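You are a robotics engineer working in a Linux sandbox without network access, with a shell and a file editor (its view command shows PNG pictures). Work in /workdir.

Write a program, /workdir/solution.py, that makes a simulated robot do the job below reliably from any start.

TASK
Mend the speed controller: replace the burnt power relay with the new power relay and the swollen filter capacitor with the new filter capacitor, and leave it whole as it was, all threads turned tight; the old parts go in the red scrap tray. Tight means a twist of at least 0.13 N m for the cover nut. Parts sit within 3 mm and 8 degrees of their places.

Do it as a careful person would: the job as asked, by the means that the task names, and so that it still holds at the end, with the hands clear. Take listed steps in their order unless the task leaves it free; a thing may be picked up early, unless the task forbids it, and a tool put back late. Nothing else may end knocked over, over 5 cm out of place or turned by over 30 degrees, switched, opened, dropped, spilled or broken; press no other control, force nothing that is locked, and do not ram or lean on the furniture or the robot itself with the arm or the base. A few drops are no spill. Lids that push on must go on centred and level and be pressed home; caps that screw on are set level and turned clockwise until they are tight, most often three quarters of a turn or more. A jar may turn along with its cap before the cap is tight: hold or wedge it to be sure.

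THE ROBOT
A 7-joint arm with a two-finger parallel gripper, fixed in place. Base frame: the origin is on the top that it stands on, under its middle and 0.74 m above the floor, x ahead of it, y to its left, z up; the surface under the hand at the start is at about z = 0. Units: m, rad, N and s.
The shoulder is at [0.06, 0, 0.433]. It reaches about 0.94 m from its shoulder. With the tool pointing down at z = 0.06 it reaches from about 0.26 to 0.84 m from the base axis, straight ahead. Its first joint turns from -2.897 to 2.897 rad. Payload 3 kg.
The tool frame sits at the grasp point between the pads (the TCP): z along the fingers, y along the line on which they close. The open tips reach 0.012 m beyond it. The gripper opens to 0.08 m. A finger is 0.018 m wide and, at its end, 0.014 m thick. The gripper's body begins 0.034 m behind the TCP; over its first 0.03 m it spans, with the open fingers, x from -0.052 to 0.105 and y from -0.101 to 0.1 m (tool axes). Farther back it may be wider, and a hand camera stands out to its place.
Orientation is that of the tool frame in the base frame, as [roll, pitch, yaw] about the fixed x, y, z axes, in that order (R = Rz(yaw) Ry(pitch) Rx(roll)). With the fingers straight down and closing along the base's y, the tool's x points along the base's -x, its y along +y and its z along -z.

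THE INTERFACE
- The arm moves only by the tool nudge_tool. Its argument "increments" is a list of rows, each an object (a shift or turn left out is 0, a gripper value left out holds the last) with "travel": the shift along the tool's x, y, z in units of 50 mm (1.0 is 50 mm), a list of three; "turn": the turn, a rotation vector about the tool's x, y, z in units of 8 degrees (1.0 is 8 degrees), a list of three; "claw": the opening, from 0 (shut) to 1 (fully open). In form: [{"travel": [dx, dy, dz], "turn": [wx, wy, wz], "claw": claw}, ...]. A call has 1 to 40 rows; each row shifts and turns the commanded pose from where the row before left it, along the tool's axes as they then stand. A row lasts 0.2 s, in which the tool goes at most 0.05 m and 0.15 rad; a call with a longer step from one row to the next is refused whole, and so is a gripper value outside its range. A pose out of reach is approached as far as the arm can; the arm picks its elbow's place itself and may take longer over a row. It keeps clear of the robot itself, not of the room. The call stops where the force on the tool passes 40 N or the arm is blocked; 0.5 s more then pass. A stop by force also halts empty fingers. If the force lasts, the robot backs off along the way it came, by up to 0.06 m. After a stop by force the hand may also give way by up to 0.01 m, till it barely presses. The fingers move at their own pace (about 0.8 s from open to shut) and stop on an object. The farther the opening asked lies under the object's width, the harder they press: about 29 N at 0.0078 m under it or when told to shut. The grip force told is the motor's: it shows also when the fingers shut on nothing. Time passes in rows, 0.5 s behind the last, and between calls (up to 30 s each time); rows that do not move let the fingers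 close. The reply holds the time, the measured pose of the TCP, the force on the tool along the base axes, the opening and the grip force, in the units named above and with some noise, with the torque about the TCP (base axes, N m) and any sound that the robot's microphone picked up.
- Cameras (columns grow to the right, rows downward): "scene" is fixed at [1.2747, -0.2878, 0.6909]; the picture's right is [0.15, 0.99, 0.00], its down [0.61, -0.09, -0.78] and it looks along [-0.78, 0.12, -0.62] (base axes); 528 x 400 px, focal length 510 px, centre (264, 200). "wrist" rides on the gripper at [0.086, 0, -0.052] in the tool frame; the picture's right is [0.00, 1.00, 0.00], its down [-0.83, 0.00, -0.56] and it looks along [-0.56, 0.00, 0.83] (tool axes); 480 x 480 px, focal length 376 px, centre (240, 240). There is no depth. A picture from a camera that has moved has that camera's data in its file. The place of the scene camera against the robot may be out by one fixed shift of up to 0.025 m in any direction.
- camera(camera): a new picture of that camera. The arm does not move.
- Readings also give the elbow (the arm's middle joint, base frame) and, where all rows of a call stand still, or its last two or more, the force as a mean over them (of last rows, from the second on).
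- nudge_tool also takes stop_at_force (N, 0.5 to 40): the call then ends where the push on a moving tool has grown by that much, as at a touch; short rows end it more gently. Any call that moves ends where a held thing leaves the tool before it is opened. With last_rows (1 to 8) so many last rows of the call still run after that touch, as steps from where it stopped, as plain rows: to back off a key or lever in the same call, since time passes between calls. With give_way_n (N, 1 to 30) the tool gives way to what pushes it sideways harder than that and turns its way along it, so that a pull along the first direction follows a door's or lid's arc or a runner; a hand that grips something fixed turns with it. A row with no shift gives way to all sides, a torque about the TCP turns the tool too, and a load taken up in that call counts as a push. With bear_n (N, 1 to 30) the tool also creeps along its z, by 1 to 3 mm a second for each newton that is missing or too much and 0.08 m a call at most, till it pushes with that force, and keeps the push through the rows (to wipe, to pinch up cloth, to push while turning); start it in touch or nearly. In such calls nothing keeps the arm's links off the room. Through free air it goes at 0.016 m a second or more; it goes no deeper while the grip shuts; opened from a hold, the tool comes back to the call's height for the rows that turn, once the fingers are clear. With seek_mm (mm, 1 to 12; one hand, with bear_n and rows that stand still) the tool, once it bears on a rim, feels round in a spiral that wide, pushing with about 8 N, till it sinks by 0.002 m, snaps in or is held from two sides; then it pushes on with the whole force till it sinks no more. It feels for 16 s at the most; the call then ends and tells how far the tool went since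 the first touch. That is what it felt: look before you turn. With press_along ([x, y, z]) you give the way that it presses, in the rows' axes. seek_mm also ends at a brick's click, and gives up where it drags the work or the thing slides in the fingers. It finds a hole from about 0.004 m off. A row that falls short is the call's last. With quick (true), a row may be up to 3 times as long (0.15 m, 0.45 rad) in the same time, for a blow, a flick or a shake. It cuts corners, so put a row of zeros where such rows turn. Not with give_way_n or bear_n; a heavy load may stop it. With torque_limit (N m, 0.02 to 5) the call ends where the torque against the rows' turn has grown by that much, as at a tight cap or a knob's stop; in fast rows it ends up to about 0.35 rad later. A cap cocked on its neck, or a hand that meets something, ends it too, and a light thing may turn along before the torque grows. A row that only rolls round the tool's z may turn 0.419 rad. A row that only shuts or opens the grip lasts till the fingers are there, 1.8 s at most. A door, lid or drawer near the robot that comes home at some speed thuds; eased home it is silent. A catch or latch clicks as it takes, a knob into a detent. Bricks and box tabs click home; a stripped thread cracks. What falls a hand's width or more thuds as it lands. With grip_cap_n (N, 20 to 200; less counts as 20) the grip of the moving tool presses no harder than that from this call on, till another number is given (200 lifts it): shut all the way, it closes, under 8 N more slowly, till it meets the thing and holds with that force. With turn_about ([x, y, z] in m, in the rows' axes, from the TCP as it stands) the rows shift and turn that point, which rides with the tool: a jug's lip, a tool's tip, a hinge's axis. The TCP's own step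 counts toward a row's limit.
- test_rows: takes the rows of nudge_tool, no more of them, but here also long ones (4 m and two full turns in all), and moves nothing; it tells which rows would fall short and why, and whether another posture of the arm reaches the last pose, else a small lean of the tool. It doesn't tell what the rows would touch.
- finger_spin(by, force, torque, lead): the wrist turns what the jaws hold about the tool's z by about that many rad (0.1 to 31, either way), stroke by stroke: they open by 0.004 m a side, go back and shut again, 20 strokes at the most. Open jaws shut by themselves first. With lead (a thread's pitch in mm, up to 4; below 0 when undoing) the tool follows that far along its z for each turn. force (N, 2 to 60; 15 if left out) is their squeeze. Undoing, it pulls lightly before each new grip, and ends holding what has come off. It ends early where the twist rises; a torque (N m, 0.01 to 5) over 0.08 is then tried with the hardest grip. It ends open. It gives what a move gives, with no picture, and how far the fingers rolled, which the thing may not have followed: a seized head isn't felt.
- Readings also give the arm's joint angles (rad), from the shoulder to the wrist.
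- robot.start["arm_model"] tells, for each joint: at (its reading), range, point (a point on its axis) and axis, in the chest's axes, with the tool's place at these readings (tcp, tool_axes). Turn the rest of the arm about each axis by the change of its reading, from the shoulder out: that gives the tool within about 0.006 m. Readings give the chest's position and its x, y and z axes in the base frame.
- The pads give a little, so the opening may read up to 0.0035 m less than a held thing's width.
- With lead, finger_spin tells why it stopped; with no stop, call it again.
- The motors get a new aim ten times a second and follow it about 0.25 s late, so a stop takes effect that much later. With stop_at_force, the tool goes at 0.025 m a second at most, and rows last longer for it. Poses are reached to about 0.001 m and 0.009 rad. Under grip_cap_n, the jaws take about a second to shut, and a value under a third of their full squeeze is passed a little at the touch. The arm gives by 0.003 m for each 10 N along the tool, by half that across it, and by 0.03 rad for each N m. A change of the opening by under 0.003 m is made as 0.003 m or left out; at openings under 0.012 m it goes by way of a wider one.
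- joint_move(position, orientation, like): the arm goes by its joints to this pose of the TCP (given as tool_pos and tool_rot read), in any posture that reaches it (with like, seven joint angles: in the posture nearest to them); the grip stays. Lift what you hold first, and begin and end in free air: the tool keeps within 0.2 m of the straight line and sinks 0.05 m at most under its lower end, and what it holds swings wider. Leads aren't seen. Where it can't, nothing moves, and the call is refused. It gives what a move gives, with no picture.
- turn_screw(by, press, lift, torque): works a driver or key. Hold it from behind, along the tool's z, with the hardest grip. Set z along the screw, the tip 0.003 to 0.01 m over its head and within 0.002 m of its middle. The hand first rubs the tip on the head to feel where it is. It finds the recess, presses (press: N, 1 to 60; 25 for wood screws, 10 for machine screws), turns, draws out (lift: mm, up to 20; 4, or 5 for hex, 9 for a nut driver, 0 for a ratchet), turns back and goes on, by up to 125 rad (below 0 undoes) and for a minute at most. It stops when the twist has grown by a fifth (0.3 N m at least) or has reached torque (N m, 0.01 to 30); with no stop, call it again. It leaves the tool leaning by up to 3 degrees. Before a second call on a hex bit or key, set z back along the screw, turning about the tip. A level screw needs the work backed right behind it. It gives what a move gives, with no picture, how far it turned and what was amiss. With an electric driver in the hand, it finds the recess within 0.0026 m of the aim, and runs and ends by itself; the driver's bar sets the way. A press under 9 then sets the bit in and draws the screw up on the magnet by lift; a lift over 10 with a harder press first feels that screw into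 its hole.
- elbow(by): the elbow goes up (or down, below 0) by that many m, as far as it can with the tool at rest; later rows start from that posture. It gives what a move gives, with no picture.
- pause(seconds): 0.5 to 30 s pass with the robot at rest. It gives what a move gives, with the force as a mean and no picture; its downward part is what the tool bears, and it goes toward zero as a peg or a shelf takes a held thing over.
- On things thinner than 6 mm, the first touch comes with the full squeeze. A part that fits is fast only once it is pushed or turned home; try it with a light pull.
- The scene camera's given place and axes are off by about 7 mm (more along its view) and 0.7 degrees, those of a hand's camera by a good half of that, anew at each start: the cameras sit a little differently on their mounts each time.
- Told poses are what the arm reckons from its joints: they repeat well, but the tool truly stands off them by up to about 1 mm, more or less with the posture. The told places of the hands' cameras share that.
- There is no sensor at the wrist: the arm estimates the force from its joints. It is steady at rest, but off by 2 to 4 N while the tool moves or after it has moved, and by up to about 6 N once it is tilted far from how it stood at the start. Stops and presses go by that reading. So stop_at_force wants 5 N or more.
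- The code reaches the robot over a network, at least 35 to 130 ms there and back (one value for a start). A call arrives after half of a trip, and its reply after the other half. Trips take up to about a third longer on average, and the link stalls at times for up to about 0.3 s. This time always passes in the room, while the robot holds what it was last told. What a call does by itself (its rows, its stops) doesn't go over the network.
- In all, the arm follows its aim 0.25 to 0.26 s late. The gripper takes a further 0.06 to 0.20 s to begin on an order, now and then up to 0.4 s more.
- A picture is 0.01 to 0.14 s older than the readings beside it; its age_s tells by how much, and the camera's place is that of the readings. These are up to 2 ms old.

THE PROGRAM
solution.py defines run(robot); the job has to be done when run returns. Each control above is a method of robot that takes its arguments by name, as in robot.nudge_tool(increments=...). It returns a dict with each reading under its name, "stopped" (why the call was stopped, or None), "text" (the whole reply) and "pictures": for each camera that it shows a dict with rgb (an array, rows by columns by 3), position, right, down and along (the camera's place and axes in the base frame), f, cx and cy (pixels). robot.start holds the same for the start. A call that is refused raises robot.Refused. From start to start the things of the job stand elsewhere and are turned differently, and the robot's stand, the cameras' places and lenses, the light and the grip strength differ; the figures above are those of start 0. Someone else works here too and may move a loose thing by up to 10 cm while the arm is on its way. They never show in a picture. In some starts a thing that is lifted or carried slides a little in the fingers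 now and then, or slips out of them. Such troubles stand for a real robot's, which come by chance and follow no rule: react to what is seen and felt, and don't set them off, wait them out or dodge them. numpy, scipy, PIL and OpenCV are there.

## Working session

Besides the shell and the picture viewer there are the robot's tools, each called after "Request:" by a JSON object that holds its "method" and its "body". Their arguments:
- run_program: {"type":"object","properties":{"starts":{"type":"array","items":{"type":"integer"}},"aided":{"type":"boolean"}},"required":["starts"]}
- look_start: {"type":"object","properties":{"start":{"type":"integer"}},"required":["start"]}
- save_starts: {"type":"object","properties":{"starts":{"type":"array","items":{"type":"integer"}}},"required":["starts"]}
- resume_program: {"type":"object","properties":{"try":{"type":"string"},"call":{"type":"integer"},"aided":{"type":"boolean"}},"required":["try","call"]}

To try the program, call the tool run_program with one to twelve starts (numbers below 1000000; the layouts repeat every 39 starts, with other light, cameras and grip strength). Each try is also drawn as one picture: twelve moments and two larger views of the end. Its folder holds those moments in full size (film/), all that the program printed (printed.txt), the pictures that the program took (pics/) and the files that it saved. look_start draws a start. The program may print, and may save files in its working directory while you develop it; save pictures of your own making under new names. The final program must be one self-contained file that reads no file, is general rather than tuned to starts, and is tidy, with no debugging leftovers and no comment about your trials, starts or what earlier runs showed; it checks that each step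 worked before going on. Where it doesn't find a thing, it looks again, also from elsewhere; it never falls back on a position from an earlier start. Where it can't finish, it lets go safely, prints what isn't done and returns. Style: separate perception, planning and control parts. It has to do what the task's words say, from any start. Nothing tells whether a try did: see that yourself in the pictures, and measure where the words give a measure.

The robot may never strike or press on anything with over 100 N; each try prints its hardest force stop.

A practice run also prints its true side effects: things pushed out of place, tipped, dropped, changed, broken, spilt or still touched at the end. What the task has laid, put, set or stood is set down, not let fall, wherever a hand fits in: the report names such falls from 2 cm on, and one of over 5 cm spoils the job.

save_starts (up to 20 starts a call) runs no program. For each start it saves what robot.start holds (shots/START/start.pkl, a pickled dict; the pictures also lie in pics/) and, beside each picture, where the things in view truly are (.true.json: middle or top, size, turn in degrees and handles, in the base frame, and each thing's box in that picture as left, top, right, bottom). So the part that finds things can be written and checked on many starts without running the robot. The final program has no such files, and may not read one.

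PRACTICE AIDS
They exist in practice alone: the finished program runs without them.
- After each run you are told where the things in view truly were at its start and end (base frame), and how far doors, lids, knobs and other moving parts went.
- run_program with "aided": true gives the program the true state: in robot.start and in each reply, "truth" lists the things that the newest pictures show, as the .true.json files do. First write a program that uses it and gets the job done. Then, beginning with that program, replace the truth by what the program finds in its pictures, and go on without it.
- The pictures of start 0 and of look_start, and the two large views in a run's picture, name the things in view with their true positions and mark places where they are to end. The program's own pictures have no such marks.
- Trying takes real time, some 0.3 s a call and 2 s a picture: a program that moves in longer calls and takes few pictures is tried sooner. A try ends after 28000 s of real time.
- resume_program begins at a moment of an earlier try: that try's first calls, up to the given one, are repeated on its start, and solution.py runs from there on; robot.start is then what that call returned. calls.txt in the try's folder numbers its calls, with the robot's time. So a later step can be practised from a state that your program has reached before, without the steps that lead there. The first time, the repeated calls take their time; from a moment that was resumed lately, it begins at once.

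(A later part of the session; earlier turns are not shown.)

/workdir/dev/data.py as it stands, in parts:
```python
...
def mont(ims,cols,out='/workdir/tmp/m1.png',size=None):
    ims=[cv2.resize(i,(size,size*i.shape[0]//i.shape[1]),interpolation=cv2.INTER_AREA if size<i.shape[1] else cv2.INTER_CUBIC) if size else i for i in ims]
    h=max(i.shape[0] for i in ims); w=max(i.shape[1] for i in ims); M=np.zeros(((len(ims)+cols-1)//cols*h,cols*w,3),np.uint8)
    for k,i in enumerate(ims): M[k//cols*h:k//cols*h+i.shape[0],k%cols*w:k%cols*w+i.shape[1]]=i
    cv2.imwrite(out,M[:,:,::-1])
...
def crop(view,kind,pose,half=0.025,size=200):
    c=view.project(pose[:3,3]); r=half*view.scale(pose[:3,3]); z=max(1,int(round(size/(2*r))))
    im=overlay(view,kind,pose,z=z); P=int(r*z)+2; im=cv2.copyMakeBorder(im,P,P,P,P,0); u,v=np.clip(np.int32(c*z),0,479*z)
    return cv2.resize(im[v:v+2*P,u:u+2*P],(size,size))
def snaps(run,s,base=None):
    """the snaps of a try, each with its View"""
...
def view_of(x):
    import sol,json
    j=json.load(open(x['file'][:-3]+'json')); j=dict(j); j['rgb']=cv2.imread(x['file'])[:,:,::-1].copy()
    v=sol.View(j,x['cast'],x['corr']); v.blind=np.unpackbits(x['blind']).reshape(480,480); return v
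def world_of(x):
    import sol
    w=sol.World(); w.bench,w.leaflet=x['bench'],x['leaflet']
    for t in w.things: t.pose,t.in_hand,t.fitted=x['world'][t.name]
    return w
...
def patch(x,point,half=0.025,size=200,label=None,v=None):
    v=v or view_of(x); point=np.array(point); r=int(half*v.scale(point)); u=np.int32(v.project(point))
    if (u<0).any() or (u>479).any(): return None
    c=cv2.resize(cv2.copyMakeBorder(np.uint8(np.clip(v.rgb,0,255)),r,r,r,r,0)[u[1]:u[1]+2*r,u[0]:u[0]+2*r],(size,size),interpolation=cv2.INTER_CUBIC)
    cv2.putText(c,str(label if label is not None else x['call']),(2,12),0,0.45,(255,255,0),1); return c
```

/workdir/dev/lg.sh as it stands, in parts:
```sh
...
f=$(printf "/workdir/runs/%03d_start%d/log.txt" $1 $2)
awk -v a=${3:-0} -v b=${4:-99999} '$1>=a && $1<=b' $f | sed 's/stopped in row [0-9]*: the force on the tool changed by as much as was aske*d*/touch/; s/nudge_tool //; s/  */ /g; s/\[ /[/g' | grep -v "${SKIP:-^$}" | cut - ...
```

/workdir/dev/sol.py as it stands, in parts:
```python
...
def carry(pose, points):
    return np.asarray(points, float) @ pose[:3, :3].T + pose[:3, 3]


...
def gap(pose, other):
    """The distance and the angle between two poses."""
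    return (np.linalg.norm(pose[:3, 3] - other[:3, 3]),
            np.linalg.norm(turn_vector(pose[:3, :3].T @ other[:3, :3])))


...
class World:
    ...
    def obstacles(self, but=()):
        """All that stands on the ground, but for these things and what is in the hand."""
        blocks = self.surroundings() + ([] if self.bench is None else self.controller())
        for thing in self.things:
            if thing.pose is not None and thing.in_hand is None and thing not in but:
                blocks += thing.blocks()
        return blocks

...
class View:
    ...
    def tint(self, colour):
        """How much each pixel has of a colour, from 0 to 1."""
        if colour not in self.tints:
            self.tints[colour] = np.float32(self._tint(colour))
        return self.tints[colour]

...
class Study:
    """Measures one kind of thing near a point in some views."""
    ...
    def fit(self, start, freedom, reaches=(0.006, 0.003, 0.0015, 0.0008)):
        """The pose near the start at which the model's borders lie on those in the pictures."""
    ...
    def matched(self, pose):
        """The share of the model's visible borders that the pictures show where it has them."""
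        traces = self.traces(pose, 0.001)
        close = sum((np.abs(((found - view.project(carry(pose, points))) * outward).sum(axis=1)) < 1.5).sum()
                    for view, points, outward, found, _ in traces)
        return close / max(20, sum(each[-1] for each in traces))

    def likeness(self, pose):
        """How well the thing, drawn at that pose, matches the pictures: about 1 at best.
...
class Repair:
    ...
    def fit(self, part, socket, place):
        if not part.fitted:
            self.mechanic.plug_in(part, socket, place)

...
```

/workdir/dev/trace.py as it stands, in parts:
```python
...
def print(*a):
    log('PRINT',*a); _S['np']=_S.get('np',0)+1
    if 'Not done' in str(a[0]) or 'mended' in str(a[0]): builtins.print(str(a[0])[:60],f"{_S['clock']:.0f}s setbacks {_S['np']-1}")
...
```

```bash
cd /workdir && cat src/20_see.py
```

```text
# ------------------------------------------------------------------------------------------------
# Perception
# ------------------------------------------------------------------------------------------------

def ramp(value, start, end):
    return np.clip((value - start) / (end - start), 0, 1)


def sample(image, pixels):
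    """The image between its pixels, at a table of places."""
    pixels = pixels.astype(np.float32)
    return cv2.remap(image, pixels[..., 0], pixels[..., 1], cv2.INTER_LINEAR, borderValue=0)


def colour_cast(pictures):
    """The tint of a camera and the light, judged by the things that are nearly grey."""
    pixels = np.vstack([picture["rgb"][::4, ::4].reshape(-1, 3) for picture in pictures]).astype(float)
    pixels = pixels[(pixels.max(axis=1) < 250) & (pixels.mean(axis=1) > np.percentile(pixels.mean(axis=1), 60))]
    cast = np.ones(3)
    for limit in (0.2, 0.12, 0.08):
        grey = pixels[1 - (pixels / cast).min(axis=1) / (pixels / cast).max(axis=1) < limit]
        if len(grey) > 50:
            cast = np.median(grey / grey.mean(axis=1, keepdims=True), axis=0)
    return cast


class View:
    """One picture and the place of its camera."""

    def __init__(self, picture, cast, correction=np.eye(4)):
        self.told = frame(picture["position"], turn(turn_vector(
            np.c_[picture["right"], picture["down"], picture["along"]])))
        self.pose = self.told @ correction
        self.focal = picture["f"]
        self.centre = np.array([picture["cx"], picture["cy"]]) - 0.5
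        self.rgb = (picture["rgb"] / cast).astype(np.float32)
        self.blind = np.zeros(self.rgb.shape[:2], np.uint8)
        self.tints = {}

    @property
    def eye(self):
        return self.pose[:3, 3]

    def project(self, points):
        local = (np.asarray(points) - self.eye) @ self.pose[:3, :3]
        return np.clip(self.centre + self.focal * local[..., :2] / np.maximum(local[..., 2:], 1e-4), -5e3, 5e3)

    def scale(self, point):
        """Pixels to a metre at a point."""
        return self.focal / max(0.03, (point - self.eye) @ self.pose[:3, 2])

    def shade(self, mask, points):
        """Fill in what a convex body with these points covers."""
        points = points[(points - self.eye) @ self.pose[:3, 2] > 0.01]
        if len(points) > 2:
            cv2.fillConvexPoly(mask, cv2.convexHull(np.int32(self.project(points).round())), 1)

    def tint(self, colour):
        """How much each pixel has of a colour, from 0 to 1."""
        if colour not in self.tints:
            self.tints[colour] = np.float32(self._tint(colour))
        return self.tints[colour]

    def _tint(self, colour):
        if colour.startswith("not "):
            return 1 - self.tint(colour[4:])
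        smooth = cv2.GaussianBlur(self.rgb, (0, 0), 0.7)
        red, green, blue = smooth.transpose(2, 0, 1)
        top = smooth.max(axis=2) + 6
        strength = (top - 6 - smooth.min(axis=2)) / top
        warmth = (green - blue) / np.maximum(red - blue, 1)
        if colour == "red":
            return ramp((red - np.maximum(green, blue)) / top, 0.16, 0.32) * ramp(warmth, 0.3, 0.2)
        if colour == "orange":
            return ramp((red - blue) / top, 0.27, 0.42) * ramp(warmth, 0.15, 0.23) * ramp(warmth, 0.78, 0.68)
        if colour == "brass":
            return np.maximum(ramp((red - blue) / top, 0.2, 0.3) * ramp(warmth, 0.3, 0.45), ramp(green, 225, 245))
        if colour == "blue":
            off_hue = np.maximum(1.2 * (green - red), 0.15 * (red - green))
            return ramp((blue - green - off_hue) / top, 0.04, 0.14)
        if colour == "slate":
            return (ramp((blue - red) / top, 0.07, 0.15) * ramp((blue - green) / top, -0.02, 0.02)
                    * ramp(blue - red, 4, 9))
        if colour == "green":
            return ramp((green - np.maximum(red, blue)) / top, 0.04, 0.12)
        around = cv2.dilate(cv2.blur(top, (7, 7)), np.ones((41, 41), np.uint8))
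        return ramp(top / around, 0.5, 0.36) * np.maximum(ramp(strength, 0.4, 0.28), ramp(warmth, 0.2, 0.12))

    def clear(self, blocks, colour=None, point=None):
        """Where the picture can tell about a thing of that colour at that point: 1, else 0.

        Left out are the fingers, things of the same colour and things that stand in front.
        """
        mask = self.blind.copy()
        for block in blocks:
            alike = block.colour is not None and block.colour in (colour, "any")
            if alike or (point is not None and block.may_hide(self.eye, point) and block.distance(point) > 0):
                self.shade(mask, block.edge_points())
        mask[[0, -1]] = mask[:, [0, -1]] = 1
        return 1 - np.float32(cv2.dilate(mask, np.ones((5, 5), np.uint8)))


def trace(view, clear, solid, colour, pose, reach):
    """Find the border of a coloured patch in a picture, within reach (in pixels) of the model.

    Gives points of the model, the outward direction of the border there, where it was found,
    and the number of places that were tried.
    """
    ends = solid.border(carry(inverse(pose), view.eye), colour)
    along = np.diff(view.project(carry(pose, ends)), axis=1)[:, 0]
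    lengths = np.linalg.norm(along, axis=1) + 1e-9
    total = lengths.sum()
    if total < 6:
        return np.zeros((0, 3)), np.zeros((0, 2)), np.zeros((0, 2)), 0
    places = np.arange(1, total, max(2.0, total / 160))
    edge = np.searchsorted(np.cumsum(lengths), places)
    share = ((np.cumsum(lengths)[edge] - places) / lengths[edge])[:, None]
    points = ends[edge, 0] * share + ends[edge, 1] * (1 - share)
    outward = along[edge, ::-1] * [-1, 1] / lengths[edge, None]
    expected = view.project(carry(pose, points))

    offsets = np.arange(-np.ceil(reach) - 2, np.ceil(reach) + 2.1, 0.5)
    line = expected[:, None] + offsets[:, None] * outward[:, None]
    sums = np.cumsum(sample(view.tint(colour), line), axis=1)
    drop = (sums[:, 4:-4] - sums[:, :-8] - sums[:, 8:] + sums[:, 4:-4]) / 4
    best = np.argmax(drop - 0.35 * np.abs(offsets[4:-4] + 0.25) / reach, axis=1)
    found = expected + (offsets[4:-4][best, None] + 0.25) * outward
    tried = sample(clear, expected[None])[0] > 0.99
    good = tried & (drop[np.arange(len(best)), best] > 0.35) & (sample(clear, found[None])[0] > 0.99)

    across = sample(view.rgb, found[:, None] + np.arange(-2, 2.1, 0.5)[:, None] * outward[:, None])
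    contrast = across[:, 0] - across[:, -1]
    inner = ((across - across[:, -1:]) * contrast[:, None]).sum(axis=2) / ((contrast ** 2).sum(axis=1)[:, None] + 1)
    found += np.clip(0.5 * np.clip(inner, 0, 1).sum(axis=1) - 2.25, -1, 1)[:, None] * outward
    return points[good], outward[good], found[good], tried.sum()


# How far a fit may shift (m) and turn (rad) a thing along and about x, y and z.
ON_THE_LEVEL = np.array([0.02, 0.02, 1e-5, 1e-4, 1e-4, 0.4])
ANY_WAY = np.array([0.02, 0.02, 0.003, 0.1, 0.1, 0.4])
TUMBLED = np.array([0.03, 0.03, 0.03, 0.5, 0.5, 0.5])
UPRIGHT = np.array([0.005, 0.005, 0.003, 1e-4, 1e-4, 0.05])
IN_THE_JAWS = np.array([0.003, 0.0004, 0.002, 0.01, 0.03, 0.01])


class Study:
    """Measures one kind of thing near a point in some views."""

    def __init__(self, views, kind, point, blocks=()):
        self.kind = kind
        self.sights = [(view, view.clear(blocks, kind.colour, point)) for view in views]

    def traces(self, pose, reach):
        """For each view and mark, the view and what `trace` gives; the reach is in metres."""
        return [(view, *trace(view, clear, solid, colour, pose, np.clip(reach * view.scale(pose[:3, 3]), 2, 40)))
                for view, clear in self.sights for solid, colour in self.kind.marks]

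    def fit(self, start, freedom, reaches=(0.006, 0.003, 0.0015, 0.0008)):
        """The pose near the start at which the model's borders lie on those in the pictures."""
        change = np.zeros(6)
        if self.kind.is_round:
            freedom = np.r_[freedom[:3], np.where(np.abs(start[:3, 2]) > 0.9, 1e-4, freedom[3:])]
        for reach in reaches:
            traces = [each for each in self.traces(nudged(start, change), reach) if len(each[1])]
            for _ in range(3):
                pose = nudged(start, change)
                normal, right = np.diag(freedom ** -2.0), -change / freedom ** 2
                for view, points, outward, found, _ in traces:
                    placed = carry(pose, points)
                    local = (placed - view.eye) @ view.pose[:3, :3]
                    miss = ((found - view.project(placed)) * outward).sum(axis=1)
                    slope = np.c_[outward, -(outward * local[:, :2]).sum(axis=1) / local[:, 2]]
                    slope = view.focal * slope / local[:, 2:] @ view.pose[:3, :3].T
                    slope = np.c_[slope, np.cross(placed - pose[:3, 3], slope)]
                    usual = max(0.7, 0.4 * reach * view.scale(pose[:3, 3]))
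                    weighted = slope.T * 0.25 / (1 + (miss / usual) ** 2)
                    normal, right = normal + weighted @ slope, right + weighted @ miss
                change = change + np.linalg.solve(normal, right)
        return nudged(start, change)

    def matched(self, pose):
        """The share of the model's visible borders that the pictures show where it has them."""
        traces = self.traces(pose, 0.001)
        close = sum((np.abs(((found - view.project(carry(pose, points))) * outward).sum(axis=1)) < 1.5).sum()
                    for view, points, outward, found, _ in traces)
        return close / max(20, sum(each[-1] for each in traces))

    def likeness(self, pose):
        """How well the thing, drawn at that pose, matches the pictures: about 1 at best.

        Also gives the largest share of it that shows in one of them.
        """
        common, either, accents, whole, showing = 0.0, 1e-9, 0.0, 1e-9, 0.0
        for view, clear in self.sights:
            margin = 0.004 * view.scale(pose[:3, 3])
            outline = view.project(carry(pose, np.vstack([solid.corners for solid, _ in self.kind.marks])))
            low = np.maximum(outline.min(axis=0) - margin, 0).astype(int)
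            high = np.minimum(outline.max(axis=0) + margin, clear.shape[::-1]).astype(int)
            if (high - low < 4).any():
                continue
            window = slice(low[1], high[1]), slice(low[0], high[0])
            drawn = self._draw(view, pose, low, high)
            weight = clear[window] * (1 - drawn.get("vague", 0))
            weight *= cv2.distanceTransform(np.uint8(sum(drawn.values()) == 0), cv2.DIST_L2, 3) < margin
            body, tint = drawn.get(self.kind.colour, 0), view.tint(self.kind.colour)[window]
            common += (np.minimum(body, tint) * weight).sum()
            either += (np.maximum(body, tint) * weight).sum()
            for accent in drawn.keys() & {"black", "brass"}:
                accents += (drawn[accent] * (2 * view.tint(accent)[window] - 1) * weight).sum()
            whole += (sum(drawn.values()) * weight).sum()
            area = cv2.contourArea(cv2.convexHull(np.float32(outline)))
            showing = max(showing, (sum(drawn.values()) * clear[window]).sum() / (area + 1))
        return common / either * (1 + 0.7 * accents / whole), showing

    def _draw(self, view, pose, low, high):
        """For each colour, the pixels of a window where the thing shows in it; grazed faces are vague."""
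        canvas, names = np.zeros((high - low)[::-1], np.uint8), [self.kind.colour]
        eye = carry(inverse(pose), view.eye)
        for solid, _ in sorted(self.kind.marks, key=lambda mark: mark[0].corners[:, 2].mean() * eye[2]):
            pixels = np.int32((view.project(carry(pose, solid.corners)) - low) * 16)
            facing = solid.facing(eye)
            for face in np.argsort(facing)[(facing <= 0).sum():]:
                name = solid.colours[face] if facing[face] > 0.35 else "vague"
                if name not in names:
                    names.append(name)
                cv2.fillConvexPoly(canvas, pixels[solid.faces[face]], names.index(name) + 1, shift=4)
        return {name: np.float32(canvas == index + 1) for index, name in enumerate(names)}


class Chart:
    """A level grid on which pictures are laid out as if seen from straight above."""

    def __init__(self, pose, x_range, y_range, step):
        self.pose, self.step = pose, step
        self.x, self.y = np.meshgrid(np.arange(*x_range, step), np.arange(*y_range, step))
        self.points = carry(pose, np.dstack([self.x, self.y, np.zeros_like(self.x)]))

    def lay_out(self, views, colour, height, blocks=()):
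        """The colour's share at that height in each view, and where each view tells it."""
        pixels = [view.project(self.points + height * Z) for view in views]
        told = np.array([sample(view.clear(blocks, colour), each) for view, each in zip(views, pixels)])
        return np.array([sample(view.tint(colour), each) for view, each in zip(views, pixels)]) * told, told

    def read(self, layer, points):
        """The values of a layer at a table of points in the base frame."""
        local = carry(inverse(self.pose), points)[..., :2]
        return sample(layer, (local - (self.x[0, 0], self.y[0, 0])) / self.step)

    def search(self, views, pattern, height, radius, yaws=(0.0,), blocks=(), count=3):
        """The level poses where a pattern matches best, with their scores, best first.

        The pattern gives, for arrays of x and y, a list of (colour, weight, region).
        """
        span = np.arange(-int(radius / self.step), int(radius / self.step) + 1) * self.step
        x, y = np.meshgrid(span, span)
        layers, scores = {}, []
        for yaw in yaws:
            score = 0
            for colour, weight, region in pattern(x * np.cos(yaw) + y * np.sin(yaw), y * np.cos(yaw) - x * np.sin(yaw)):
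                if colour not in layers:
                    shares, told = self.lay_out(views, colour, height, blocks)
                    layers[colour] = shares.sum(axis=0) / np.maximum(told.sum(axis=0), 1)
                score = score + weight * cv2.filter2D(layers[colour], -1, np.float32(region / region.sum()))
            scores.append(score)
        best, which = np.max(scores, axis=0), np.argmax(scores, axis=0)
        peaks = []
        for _ in range(count):
            cell = np.unravel_index(np.argmax(best), best.shape)
            peaks.append((best[cell], level(self.points[cell] + height * Z, yaw_of(self.pose) + yaws[which[cell]])))
            best[np.hypot(self.x - self.x[cell], self.y - self.y[cell]) < 0.8 * radius] = -9
        return peaks


def within(x, y, half_x, half_y):
    return (np.abs(x) < half_x) & (np.abs(y) < half_y)


def cover_pattern(x, y):
    top, fan = within(x, y, 0.078, 0.05), within(x, y, 0.016, 0.016)
    return [("slate", 1.0, top & ~within(x, y, 0.026, 0.026)), ("slate", -0.5, fan),
            ("slate", -0.7, within(x, y, 0.1, 0.072) & ~within(x, y, 0.085, 0.057))]


def closed_pattern(x, y):
    nuts = [np.hypot(x - at, y) < 0.01 for at in (STUD_X, -STUD_X)]
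    top = within(x, y, 0.078, 0.05) & ~within(x, y, 0.026, 0.026) & (np.hypot(np.abs(x) - STUD_X, y) > 0.02)
    return [("slate", 0.5, top), ("red", -1.0, top), ("slate", -0.2, within(x, y, 0.016, 0.016)),
            ("red", 0.3, nuts[0]), ("red", 0.3, nuts[1])]


def tray_pattern(x, y):
    inside = within(x, y, 0.063, 0.048)
    return [("red", 1.0, inside), ("red", -1.0, within(x, y, 0.08, 0.065) & ~inside)]


def spot_pattern(kind):
    def pattern(x, y):
        radius = np.hypot(x, y)
        colours = (kind.colour, "brass") if kind is NUT else (kind.colour,)
        return [(colour, 1.0, radius < 0.012) for colour in colours] + [
            (colour, -1.0, (radius > 0.021) & (radius < 0.028)) for colour in colours]
    return pattern


HALF_TURN = np.arange(0, 180, 6) * DEG


def find_controller(views):
    """Likely poses of the bench frame, best first; its x points towards the robot's side."""
    chart = Chart(np.eye(4), (-0.3, 1.1), (-1.0, 1.0), 0.005)
    benches = []
    for score, pose in chart.search(views, closed_pattern, 0.082, 0.1, HALF_TURN):
        if score > 0.75:
            away = pose[:2, 0] @ pose[:2, 3] > 0
            benches.append(level((*pose[:2, 3], 0), yaw_of(pose) + away * np.pi))
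    return benches


def calibrate(views, bench):
    """The error of the hand camera's mount and the bench frame, from views of the closed cover."""
    def unpack(values):
        return nudged(np.eye(4), values[:6]), nudged(cover, np.r_[values[6:8], 0, 0, 0, values[8]])

    def misses(values):
        correction, pose = unpack(values)
        for view in views:
            view.pose = view.told @ correction
        return np.concatenate([((found - view.project(carry(pose, points))) * outward).sum(axis=1)
                               for view, points, outward, found, _ in traces] + [2 * values / spread])

    cover = bench @ frame((0, 0, COVER_SEAT))
    spread = np.array([0.006, 0.006, 0.01] + [0.01] * 3 + [0.05, 0.05, 0.5])
    traces, values = [], np.zeros(9)
    for view in views:
        study = Study([view], CLOSED_COVER, cover[:3, 3])
        pose = study.fit(cover, ON_THE_LEVEL + [0, 0, 0.01, 0.005, 0.005, 0], (0.016, 0.012, 0.008, 0.005, 0.003, 0.0015))
        traces += study.traces(pose, 0.0015)
    for _ in range(3):
        values = least_squares(misses, values, loss="soft_l1", f_scale=0.5, x_scale=spread).x
        misses(values)
        traces = Study(views, CLOSED_COVER, cover[:3, 3]).traces(unpack(values)[1], 0.0012)
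    correction, pose = unpack(values)
    return correction, level((*pose[:2, 3], 0), yaw_of(pose)), Study(views, CLOSED_COVER, cover[:3, 3]).matched(pose)
```

```bash
cd /workdir && cat src/22_find.py; cat dev/data.py
```

```text
def bench_chart(bench, step):
    return Chart(bench, (-0.46, 0.5), (-0.25, 0.3), step)


def map_table(views, bench):
    """A chart of the bench, where the green table lies bare on it, and the leaflet's pose or None."""
    chart = bench_chart(bench, 0.003)
    shares, told = chart.lay_out(views, "green", 0.0)
    bare, seen = shares.max(axis=0), told.max(axis=0)
    along, across = np.meshgrid(np.linspace(-0.18, 0.18, 60), np.linspace(-0.012, 0.012, 8))
    strip = np.dstack([along, across, 0 * along])
    best, leaflet = 0.3, None
    for y, yaw in itertools.product(np.arange(0.12, 0.27, 0.003), np.arange(-20, 21) * DEG):
        foot = bench @ level((0, y, 0), yaw)
        points = carry(foot, strip)
        green, known = chart.read(bare, points), chart.read(seen, points).min(axis=0) > 0.9
        contrast = (green[:4].mean(axis=0) - green[4:].mean(axis=0)) @ known / max(known.sum(), 25)
        if contrast > best:
            best, leaflet = contrast, foot @ frame(rotation=turn(-LEAFLET_LEAN * X))
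    return chart, bare, leaflet


def measure(study, start, floor, reaches=(0.007, 0.004, 0.002, 0.001)):
    """Fit a loose thing, flat on its floor unless the pictures say otherwise."""
    free = study.fit(start, ANY_WAY, reaches)
    flat = study.kind.resting(free, floor)
    distance, angle = gap(free, flat)
    if distance > 0.003 or angle > 6 * DEG:
        return free
    flat = study.fit(flat, ON_THE_LEVEL, (0.002, 0.001))
    return free if study.matched(free) > study.matched(flat) + 0.2 else flat


def study_of(thing, point, views, world):
    seeing = [view for view in views if (np.abs(view.project(point) - view.centre) < view.centre + 20).all()]
    return Study(seeing, thing.kind, point, world.obstacles(but=[thing]))


def landing(eye, point, thing, world):
    """Where on the line of sight through a point the middle of a small thing would lie on its floor."""
    for height in np.arange(0.1, 0, -0.002):
        spot = eye + (point - eye) * (height - eye[2]) / (point[2] - eye[2])
        if abs(height - world.floor_under(spot, thing) - thing.kind.half[2]) < 0.002:
            break
    return spot


def guesses_for(thing, views, world, near):
    """For each place where a small thing may be, the poses in which it may lie there."""
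    kind, blocks = thing.kind, world.obstacles(but=[thing])
    if near is None:
        chart, height = bench_chart(world.bench, 0.003), 0.025
    else:
        chart, height = Chart(level((*near[:2], 0)), (-0.05, 0.05), (-0.05, 0.05), 0.002), near[2]
    peaks = [(score, view, pose[:3, 3]) for view in views
             for score, pose in chart.search([view], spot_pattern(kind), height, 0.03, blocks=blocks, count=4)]
    spots = []
    for score, view, point in sorted(peaks, key=lambda peak: -peak[0]):
        spot = landing(view.eye, point, thing, world)
        if score > 0.1 and all(np.linalg.norm(spot - other) > 0.012 for other in spots):
            spots.append(spot)
    return [[kind.resting(frame(spot, rest), world.floor_under(spot, thing)) for rest in kind.rests()]
            for spot in spots[:5]]


def small_sightings(thing, views, world, near):
    """Fits of a small thing, each with its study."""
    for starts in guesses_for(thing, views, world, near):
        study = study_of(thing, starts[0][:3, 3], views, world)
        rough = [study.fit(start, ON_THE_LEVEL, (0.008, 0.004)) for start in starts]
        for start in sorted(rough, key=lambda pose: -study.likeness(pose)[0])[:6]:
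            yield study, measure(study, start, world.floor_under(start[:3, 3], thing))


def large_sightings(thing, views, world):
    """The best fits of the cover or the tray, each with its study. The cover may lean on something."""
    kind = thing.kind
    peaks = bench_chart(world.bench, 0.004).search(
        views, cover_pattern if kind is COVER else tray_pattern, JIG_TOP + 2 * kind.half[2], 0.12, HALF_TURN,
        world.obstacles(but=[thing]), count=2)
    guesses = [kind.resting(pose, world.floor_under(pose[:3, 3], thing)) for score, pose in peaks if score > 0.3]
    for guess in guesses + ([] if thing.pose is None else [thing.pose]):
        study, floor = study_of(thing, guess[:3, 3], views, world), world.floor_under(guess[:3, 3], thing)
        poses = [measure(study, guess, floor)]
        if kind is COVER and guess is not thing.pose and study.matched(poses[0]) < 0.8:
            leans = np.vstack([(0, 0), circle(0.25, 4), circle(0.55, 8)])
            for lean, yaw in itertools.product(leans, (0, -0.3, 0.3)):
                start = nudged(guess, np.r_[0, 0, 0.025, lean, yaw])
                poses.append(measure(study, study.fit(start, TUMBLED, (0.03, 0.03, 0.02, 0.015, 0.01)), floor))
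        best = max(poses, key=study.matched)
        if study.matched(best) > 0.5:
            yield study, best


def look_for(thing, views, world, near=None):
    """The pose of a loose thing in these views, or None; with `near`, a small one only round that point."""
    if not views:
        return None
    best, found = 0.5, None
    large = thing.kind in (COVER, TRAY)
    for study, pose in large_sightings(thing, views, world) if large else small_sightings(thing, views, world, near):
        likeness, showing = study.likeness(pose)
        if likeness > best and showing > 0.4:
            best, found = likeness, pose
    return found


def has_gone(thing, views, world):
    """Whether the views show the thing's place, but not the thing in it."""
    study = study_of(thing, thing.place, views, world)
    pose = study.fit(thing.pose, ON_THE_LEVEL, (0.005, 0.003))
    likeness, showing = study.likeness(pose)
    missing = likeness < 0.38 and study.matched(pose) < 0.5
    return showing > 0.5 and (missing or gap(pose, thing.pose)[0] > 0.008)


def measure_in_jaws(view, kind, before, down):
    """How a held thing lies now, and how well that matches; all in the tool frame.

    It may have slid some way, down or out along the fingers.
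    """
    study = Study([view], kind, before[:3, 3])
    centred = shifted(before, -before[1, 3] * Y)
    slides = [0 * Z] + [way * length for way in (Z, unit(down * [1, 0, 1])) for length in (0.004, 0.008, 0.012)]
    poses = [study.fit(shifted(centred, slide), IN_THE_JAWS, (0.003, 0.002, 0.001, 0.0006)) for slide in slides]
    matches = [study.matched(pose) - 10 * gap(pose, centred)[0] for pose in poses]
    best = poses[np.argmax(matches)]
    return best, study.matched(best)


def top_face(view, thing, half_x, half_y):
    """The colours on the middle of the thing's top, in rows along its x, and where they lie."""
    x, y = np.meshgrid(np.linspace(-half_x, half_x, 50), np.linspace(-half_y, half_y, 32))
    points = carry(thing.pose, np.dstack([x, y, np.full_like(x, thing.kind.half[2])]))
    return sample(view.rgb, view.project(points)), x, y


def is_worn(part, views):
    """Whether an upright part has the scorched or the brown top of an old one."""
    signs = []
    for view in views:
        if part.kind is RELAY:
            brightness = top_face(view, part, 0.011, 0.007)[0].sum(axis=2)
            signs.append((brightness < 0.65 * np.percentile(brightness, 90)).mean())
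        else:
            red, _, blue = top_face(view, part, 0.005, 0.005)[0].mean(axis=(0, 1))
            signs.append((red - blue) / (red + 1))
    return np.median(signs) > 0.25


def lettering_side(relay, views):
    """Above 0 if the long line of the relay's lettering lies on its +y half, else below."""
    balance = 0.0
    for view in views:
        colours, x, y = top_face(view, relay, 0.011, 0.007)
        brightness = colours.sum(axis=2)
        ink = np.maximum(0, 0.9 - brightness / np.percentile(brightness, 70))
        balance += (ink * np.sign(y) * (np.abs(x) > 0.005)).mean()
    return balance


import pickle,glob,numpy as np,cv2
def load(run,s): return pickle.load(open(glob.glob(f'/workdir/runs/{run:03d}_start{s}/**/data.pkl',recursive=True)[0],'rb'))
def mont(ims,cols,out='/workdir/tmp/m1.png',size=None):
    ims=[cv2.resize(i,(size,size*i.shape[0]//i.shape[1]),interpolation=cv2.INTER_AREA if size<i.shape[1] else cv2.INTER_CUBIC) if size else i for i in ims]
    h=max(i.shape[0] for i in ims); w=max(i.shape[1] for i in ims); M=np.zeros(((len(ims)+cols-1)//cols*h,cols*w,3),np.uint8)
    for k,i in enumerate(ims): M[k//cols*h:k//cols*h+i.shape[0],k%cols*w:k%cols*w+i.shape[1]]=i
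    cv2.imwrite(out,M[:,:,::-1])
def overlay(view,kind,pose,im=None,col=(255,255,0),z=1):
    import sol
    if im is None: im=cv2.resize(np.uint8(np.clip(view.rgb,0,255)),None,fx=z,fy=z,interpolation=cv2.INTER_CUBIC)
    for solid,c in kind.marks:
        e=solid.border(sol.carry(sol.inverse(pose),view.eye),c)
        for a,b in (view.project(sol.carry(pose,e))+0.5)*z-0.5: cv2.line(im,np.int32(a*16),np.int32(b*16),col,1,cv2.LINE_AA,4)
    return im
def crop(view,kind,pose,half=0.025,size=200):
    c=view.project(pose[:3,3]); r=half*view.scale(pose[:3,3]); z=max(1,int(round(size/(2*r))))
    im=overlay(view,kind,pose,z=z); P=int(r*z)+2; im=cv2.copyMakeBorder(im,P,P,P,P,0); u,v=np.clip(np.int32(c*z),0,479*z)
    return cv2.resize(im[v:v+2*P,u:u+2*P],(size,size))
def snaps(run,s,base=None):
    """the snaps of a try, each with its View"""
    import sol,json
    d=base or f'/workdir/runs/{run:03d}_start{s}'
    S=pickle.load(open(d+'/snaps.pkl','rb')); fs=sorted(glob.glob(d+'/pics/*_wrist.png'),key=lambda f:int(f.split('/')[-1].split('_')[0]))
    fs=[f for f in fs if not f.endswith('/000_wrist.png')]
    for x,f in zip(S,fs):
        x['file']=f
    return S
def view_of(x):
    import sol,json
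    j=json.load(open(x['file'][:-3]+'json')); j=dict(j); j['rgb']=cv2.imread(x['file'])[:,:,::-1].copy()
    v=sol.View(j,x['cast'],x['corr']); v.blind=np.unpackbits(x['blind']).reshape(480,480); return v
def world_of(x):
    import sol
    w=sol.World(); w.bench,w.leaflet=x['bench'],x['leaflet']
    for t in w.things: t.pose,t.in_hand,t.fitted=x['world'][t.name]
    return w
def rebuild(run,s,call):
    """world, planner, snap at the last snap up to that call"""
    import sol
    d=f'/workdir/runs/{run:03d}_start{s}'
    x=[x for x in snaps(run,s) if x['call']<=call][-1]
    st=pickle.load(open(sorted(glob.glob(d+'/state*.pkl'),key=lambda f:int(f.split('state')[-1][:-4]))[1],'rb'))
    w=world_of(x); w.chart=sol.bench_chart(w.bench,0.003); w.bare_table=st['w']['bare_table']
    return w,sol.TaskPlanner(sol.Kinematics(st['start']),w),x,st
NAMES={'cover':'vented cover','first nut':'cover nut','second nut':'cover nut','burnt relay':'burnt power relay','swollen capacitor':'swollen filter capacitor','new relay':'new power relay','new capacitor':'new filter capacitor','scrap tray':'scrap tray'}
def patch(x,point,half=0.025,size=200,label=None,v=None):
    v=v or view_of(x); point=np.array(point); r=int(half*v.scale(point)); u=np.int32(v.project(point))
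    if (u<0).any() or (u>479).any(): return None
    c=cv2.resize(cv2.copyMakeBorder(np.uint8(np.clip(v.rgb,0,255)),r,r,r,r,0)[u[1]:u[1]+2*r,u[0]:u[0]+2*r],(size,size),interpolation=cv2.INTER_CUBIC)
    cv2.putText(c,str(label if label is not None else x['call']),(2,12),0,0.45,(255,255,0),1); return c
```

```bash
cd /workdir && cat src/30_kin.py; grep -h "blocked" runs/02[4-8]_start*/log.txt | sed 's/  */ /g' | cut -d' ' -f4-20 | sed 's/row [0-9]*/row N/' | sort | uniq -c; grep -l blocked runs/02[4-8]_start*/log.txt
```

```text
# ------------------------------------------------------------------------------------------------
# Planning
# ------------------------------------------------------------------------------------------------

class Kinematics:
    """The arm's joints, for many postures at once."""

    LIMIT_MARGIN = 0.08
    STRAIGHTEST_ELBOW = 0.72

    def __init__(self, start):
        model = start["arm_model"]
        chest = frame(start["chest position"], np.array(start["chest axes"]).T)
        self.rest = np.array(model["at"])
        self.low, self.high = np.array(model["range"]).T + np.array([[1], [-1]]) * self.LIMIT_MARGIN
        self.low[3] = self.STRAIGHTEST_ELBOW
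        self.points = carry(chest, model["point"])
        self.axes = unit(np.array(model["axis"]) @ chest[:3, :3].T)
        self.tool = chest @ frame(model["tcp"], turn(turn_vector(np.array(model["tool_axes"]).T)))
        self.cross = np.array([np.cross(np.eye(3), axis) for axis in self.axes])

    def forward(self, postures):
        """The tool poses, and a point on each joint's axis and its direction."""
        count = len(postures)
        change = (postures - self.rest)[:, :, None, None]
        turns = np.eye(3) + np.sin(change) * self.cross + (1 - np.cos(change)) * (self.cross @ self.cross)
        rotation, offset = np.tile(np.eye(3), (count, 1, 1)), np.zeros((count, 3))
        points, axes = np.zeros((2, count, 7, 3))
        for joint in range(7):
            points[:, joint] = rotation @ self.points[joint] + offset
            axes[:, joint] = rotation @ self.axes[joint]
            rotation = rotation @ turns[:, joint]
            offset = points[:, joint] - rotation @ self.points[joint]
        poses = np.tile(np.eye(4), (count, 1, 1))
        poses[:, :3, :3] = rotation @ self.tool[:3, :3]
        poses[:, :3, 3] = rotation @ self.tool[:3, 3] + offset
        return poses, points, axes

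    def solve(self, poses, seed=None):
        """Postures with the elbow up for these tool poses, and whether each one gets there."""
        poses = np.asarray(poses)
        postures = self._guess(poses) if seed is None else np.broadcast_to(seed, (len(poses), 7))
        for sweep in range(36):
            postures = np.clip(postures, self.low, self.high)
            reached, points, axes = self.forward(postures)
            twist = Rotation.from_matrix(poses[:, :3, :3] @ reached[:, :3, :3].transpose(0, 2, 1))
            error = np.hstack([poses[:, :3, 3] - reached[:, :3, 3], 0.3 * twist.as_rotvec()])
            lever = np.cross(axes, reached[:, None, :3, 3] - points)
            transposed = np.concatenate([lever, 0.3 * axes], axis=2)
            jacobian = transposed.transpose(0, 2, 1)
            wish = np.maximum(0, self.low + 0.25 - postures) - np.maximum(0, postures - self.high + 0.25)
            wish[:, 3] = 0
            wish[:, 2] -= 0.4 * postures[:, 2]
            wish *= sweep < 26
            left = error[:, :, None] - jacobian @ wish[:, :, None]
            step = wish + (transposed @ np.linalg.solve(jacobian @ transposed + 1e-4 * np.eye(6), left))[..., 0]
            postures = postures + step / np.maximum(1, np.abs(step).max(axis=1, keepdims=True) / 0.4)
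        postures = np.clip(postures, self.low, self.high)
        return postures, (np.linalg.norm(error, axis=1) < 4e-4) & (np.abs(postures[:, 2]) < 0.8)

    def _guess(self, poses):
        bearing = np.arctan2(poses[:, 1, 3], poses[:, 0, 3] - self.points[0, 0])
        heading = np.arctan2(-poses[:, 0, 1], poses[:, 1, 1])
        middle = (self.low[6] + self.high[6]) / 2
        postures = np.tile([0, 0.7, 0, 1.8, 0, 0.7, 0], (len(poses), 1))
        postures[:, 0] = bearing
        postures[:, 6] = (bearing - heading - middle + np.pi) % (2 * np.pi) - np.pi + middle
        return postures

    def strain(self, postures):
        """How awkward the postures are: 0 well inside all limits, about 1 at one or with the wrist straight."""
        room = np.c_[np.minimum(postures - self.low, self.high - postures), np.abs(postures[:, 5])]
        return (np.maximum(0, 1 - room / 0.35) ** 2).sum(axis=1) + 0.3 * np.abs(postures[:, 2])


def skin(near, far, spacing):
    """Points on the walls and ends of a prism between two four-cornered faces."""
    near, far = np.array(near, float), np.array(far, float)
    counts = [2 + int(np.linalg.norm(edge) / spacing) for edge in
              (near[1] - near[0], near[3] - near[0], far[0] - near[0])]
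    a, b, c = (part.reshape(-1, 1) for part in np.meshgrid(*(np.linspace(0, 1, n) for n in counts)))
    ends = [(1 - b) * ((1 - a) * face[0] + a * face[1]) + b * ((1 - a) * face[3] + a * face[2])
            for face in (near, far)]
    return ((1 - c) * ends[0] + c * ends[1])[((a % 1 == 0) | (b % 1 == 0) | (c % 1 == 0))[:, 0]]


def slab(z, x_range, y_range):
    (x0, x1), (y0, y1) = x_range, y_range
    return [(x0, y0, z), (x1, y0, z), (x1, y1, z), (x0, y1, z)]


CAMERA_CORNERS = [(0.094, -0.049), (0.106, -0.067), (0.087, -0.081), (0.074, -0.062)]
HAND_BODY = np.vstack([
    skin(slab(-0.034, (-0.02, 0.02), (-0.1, 0.1)), slab(-0.06, (-0.025, 0.025), (-0.101, 0.101)), 0.009),
    skin(slab(-0.075, (-0.028, 0.028), (-0.1, 0.1)), slab(-0.105, (-0.032, 0.032), (-0.1, 0.1)), 0.02),
    skin(slab(-0.044, (-0.052, -0.029), (-0.016, 0.016)), slab(-0.08, (-0.052, -0.029), (-0.016, 0.016)), 0.01),
    skin([(x, -0.013, z) for x, z in CAMERA_CORNERS], [(x, 0.013, z) for x, z in CAMERA_CORNERS], 0.009),
    skin(slab(-0.07, (0.07, 0.08), (-0.008, 0.008)), slab(-0.095, (0.03, 0.04), (-0.008, 0.008)), 0.012),
    skin(slab(-0.12, (-0.04, 0.04), (-0.09, 0.04)), slab(-0.17, (-0.04, 0.04), (-0.09, 0.04)), 0.025),
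])


def finger_points(opening):
    """Points on both fingers in the tool frame."""
    inner = opening / 2
    finger = skin(slab(0.012, (-0.009, 0.009), (inner, inner + 0.014)),
                  slab(-0.034, (-0.011, 0.011), (inner, inner + 0.026)), 0.008)
    return np.vstack([finger, finger * [1, -1, 1]])


def nearest(points, blocks, sight=0.03):
    """For each set of points, the least distance to any block, up to the range of sight."""
    least = np.full(points.shape[:-1], sight)
    for block in blocks:
        low = points[..., 2] < block.top + sight
        least[low] = np.minimum(least[low], block.distance(points[low]))
    return least.min(axis=-1)


def carry_each(poses, points):
    return points @ poses[:, :3, :3].transpose(0, 2, 1) + poses[:, None, :3, 3]


      1 ! nudge_tool stopped in row N: the arm was blocked (forearm on something outside); F [0.6, 1.1,
      1 ! nudge_tool stopped in row N: the arm was blocked (forearm on something outside); F [0.7, 0.8,
      1 ! nudge_tool stopped in row N: the arm was blocked (forearm on something outside); F [0.8, 0.2,
      1 ! nudge_tool stopped in row N: the arm was blocked (forearm on something outside); F [0.8, 1.4,
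      1 ! nudge_tool stopped in row N: the arm was blocked (forearm on something outside); F [1.0, 1.4,
      1 ! nudge_tool stopped in row N: the arm was blocked (forearm on something outside); F [1.0, 1.7,
      1 ! nudge_tool stopped in row N: the arm was blocked (forearm on something outside); F [1.1, -0.2,
      1 ! nudge_tool stopped in row N: the arm was blocked (forearm on something outside); F [1.1, 1.2,
      1 ! nudge_tool stopped in row N: the arm was blocked (forearm on something outside); F [1.3, 0.4,
      1 ! nudge_tool stopped in row N: the arm was blocked (forearm on something outside); F [1.4, 0.2,
      1 ! nudge_tool stopped in row N: the arm was blocked (forearm on something outside); F [1.6, -0.1,
      1 ! nudge_tool stopped in row N: the arm was blocked (forearm on something outside); F [1.7, 0.5,
runs/028_start65/log.txt
```

```bash
cd /workdir/dev && cat > t30.py <<'E'
import sol,numpy as np,cv2
from data import *
S=snaps(28,69)
ims=[]
for x in S:
    if 340<=x['call']<=353 or 376<x['call']<394:
        w=world_of(x); p=sol.carry(w.bench,(0.0755,-0.0805,0.022))
        c=patch(x,p,0.035,200)
        if c is not None: ims.append(c)
x=[x for x in S if x['call']<=353][-1]; v=view_of(x); w=world_of(x); t=w.new_relay
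st=sol.Study([v],t.kind,t.place,w.obstacles(but=[t])); pose=st.fit(t.pose,sol.ON_THE_LEVEL)
print(sol.gap(pose,t.pose),st.matched(pose),st.likeness(pose),st.matched(t.pose),st.likeness(t.pose))
ims.append(crop(v,t.kind,t.pose,0.035,200)); ims.append(crop(v,t.kind,pose,0.035,200))
ims.append(cv2.resize(np.uint8(np.clip(v.rgb,0,255)),(200,200))); ims.append(cv2.resize(np.uint8(np.dstack([v.tint('orange'),st.sights[0][1]*0.5,v.tint('black')])*255),(200,200)))
mont(ims,6)
E
python3 t30.py
```

```text
(np.float64(0.0), np.float64(0.0)) 0.0 (np.float32(0.0), np.float32(1.027112)) 0.0 (np.float32(0.0), np.float32(1.027112))
```

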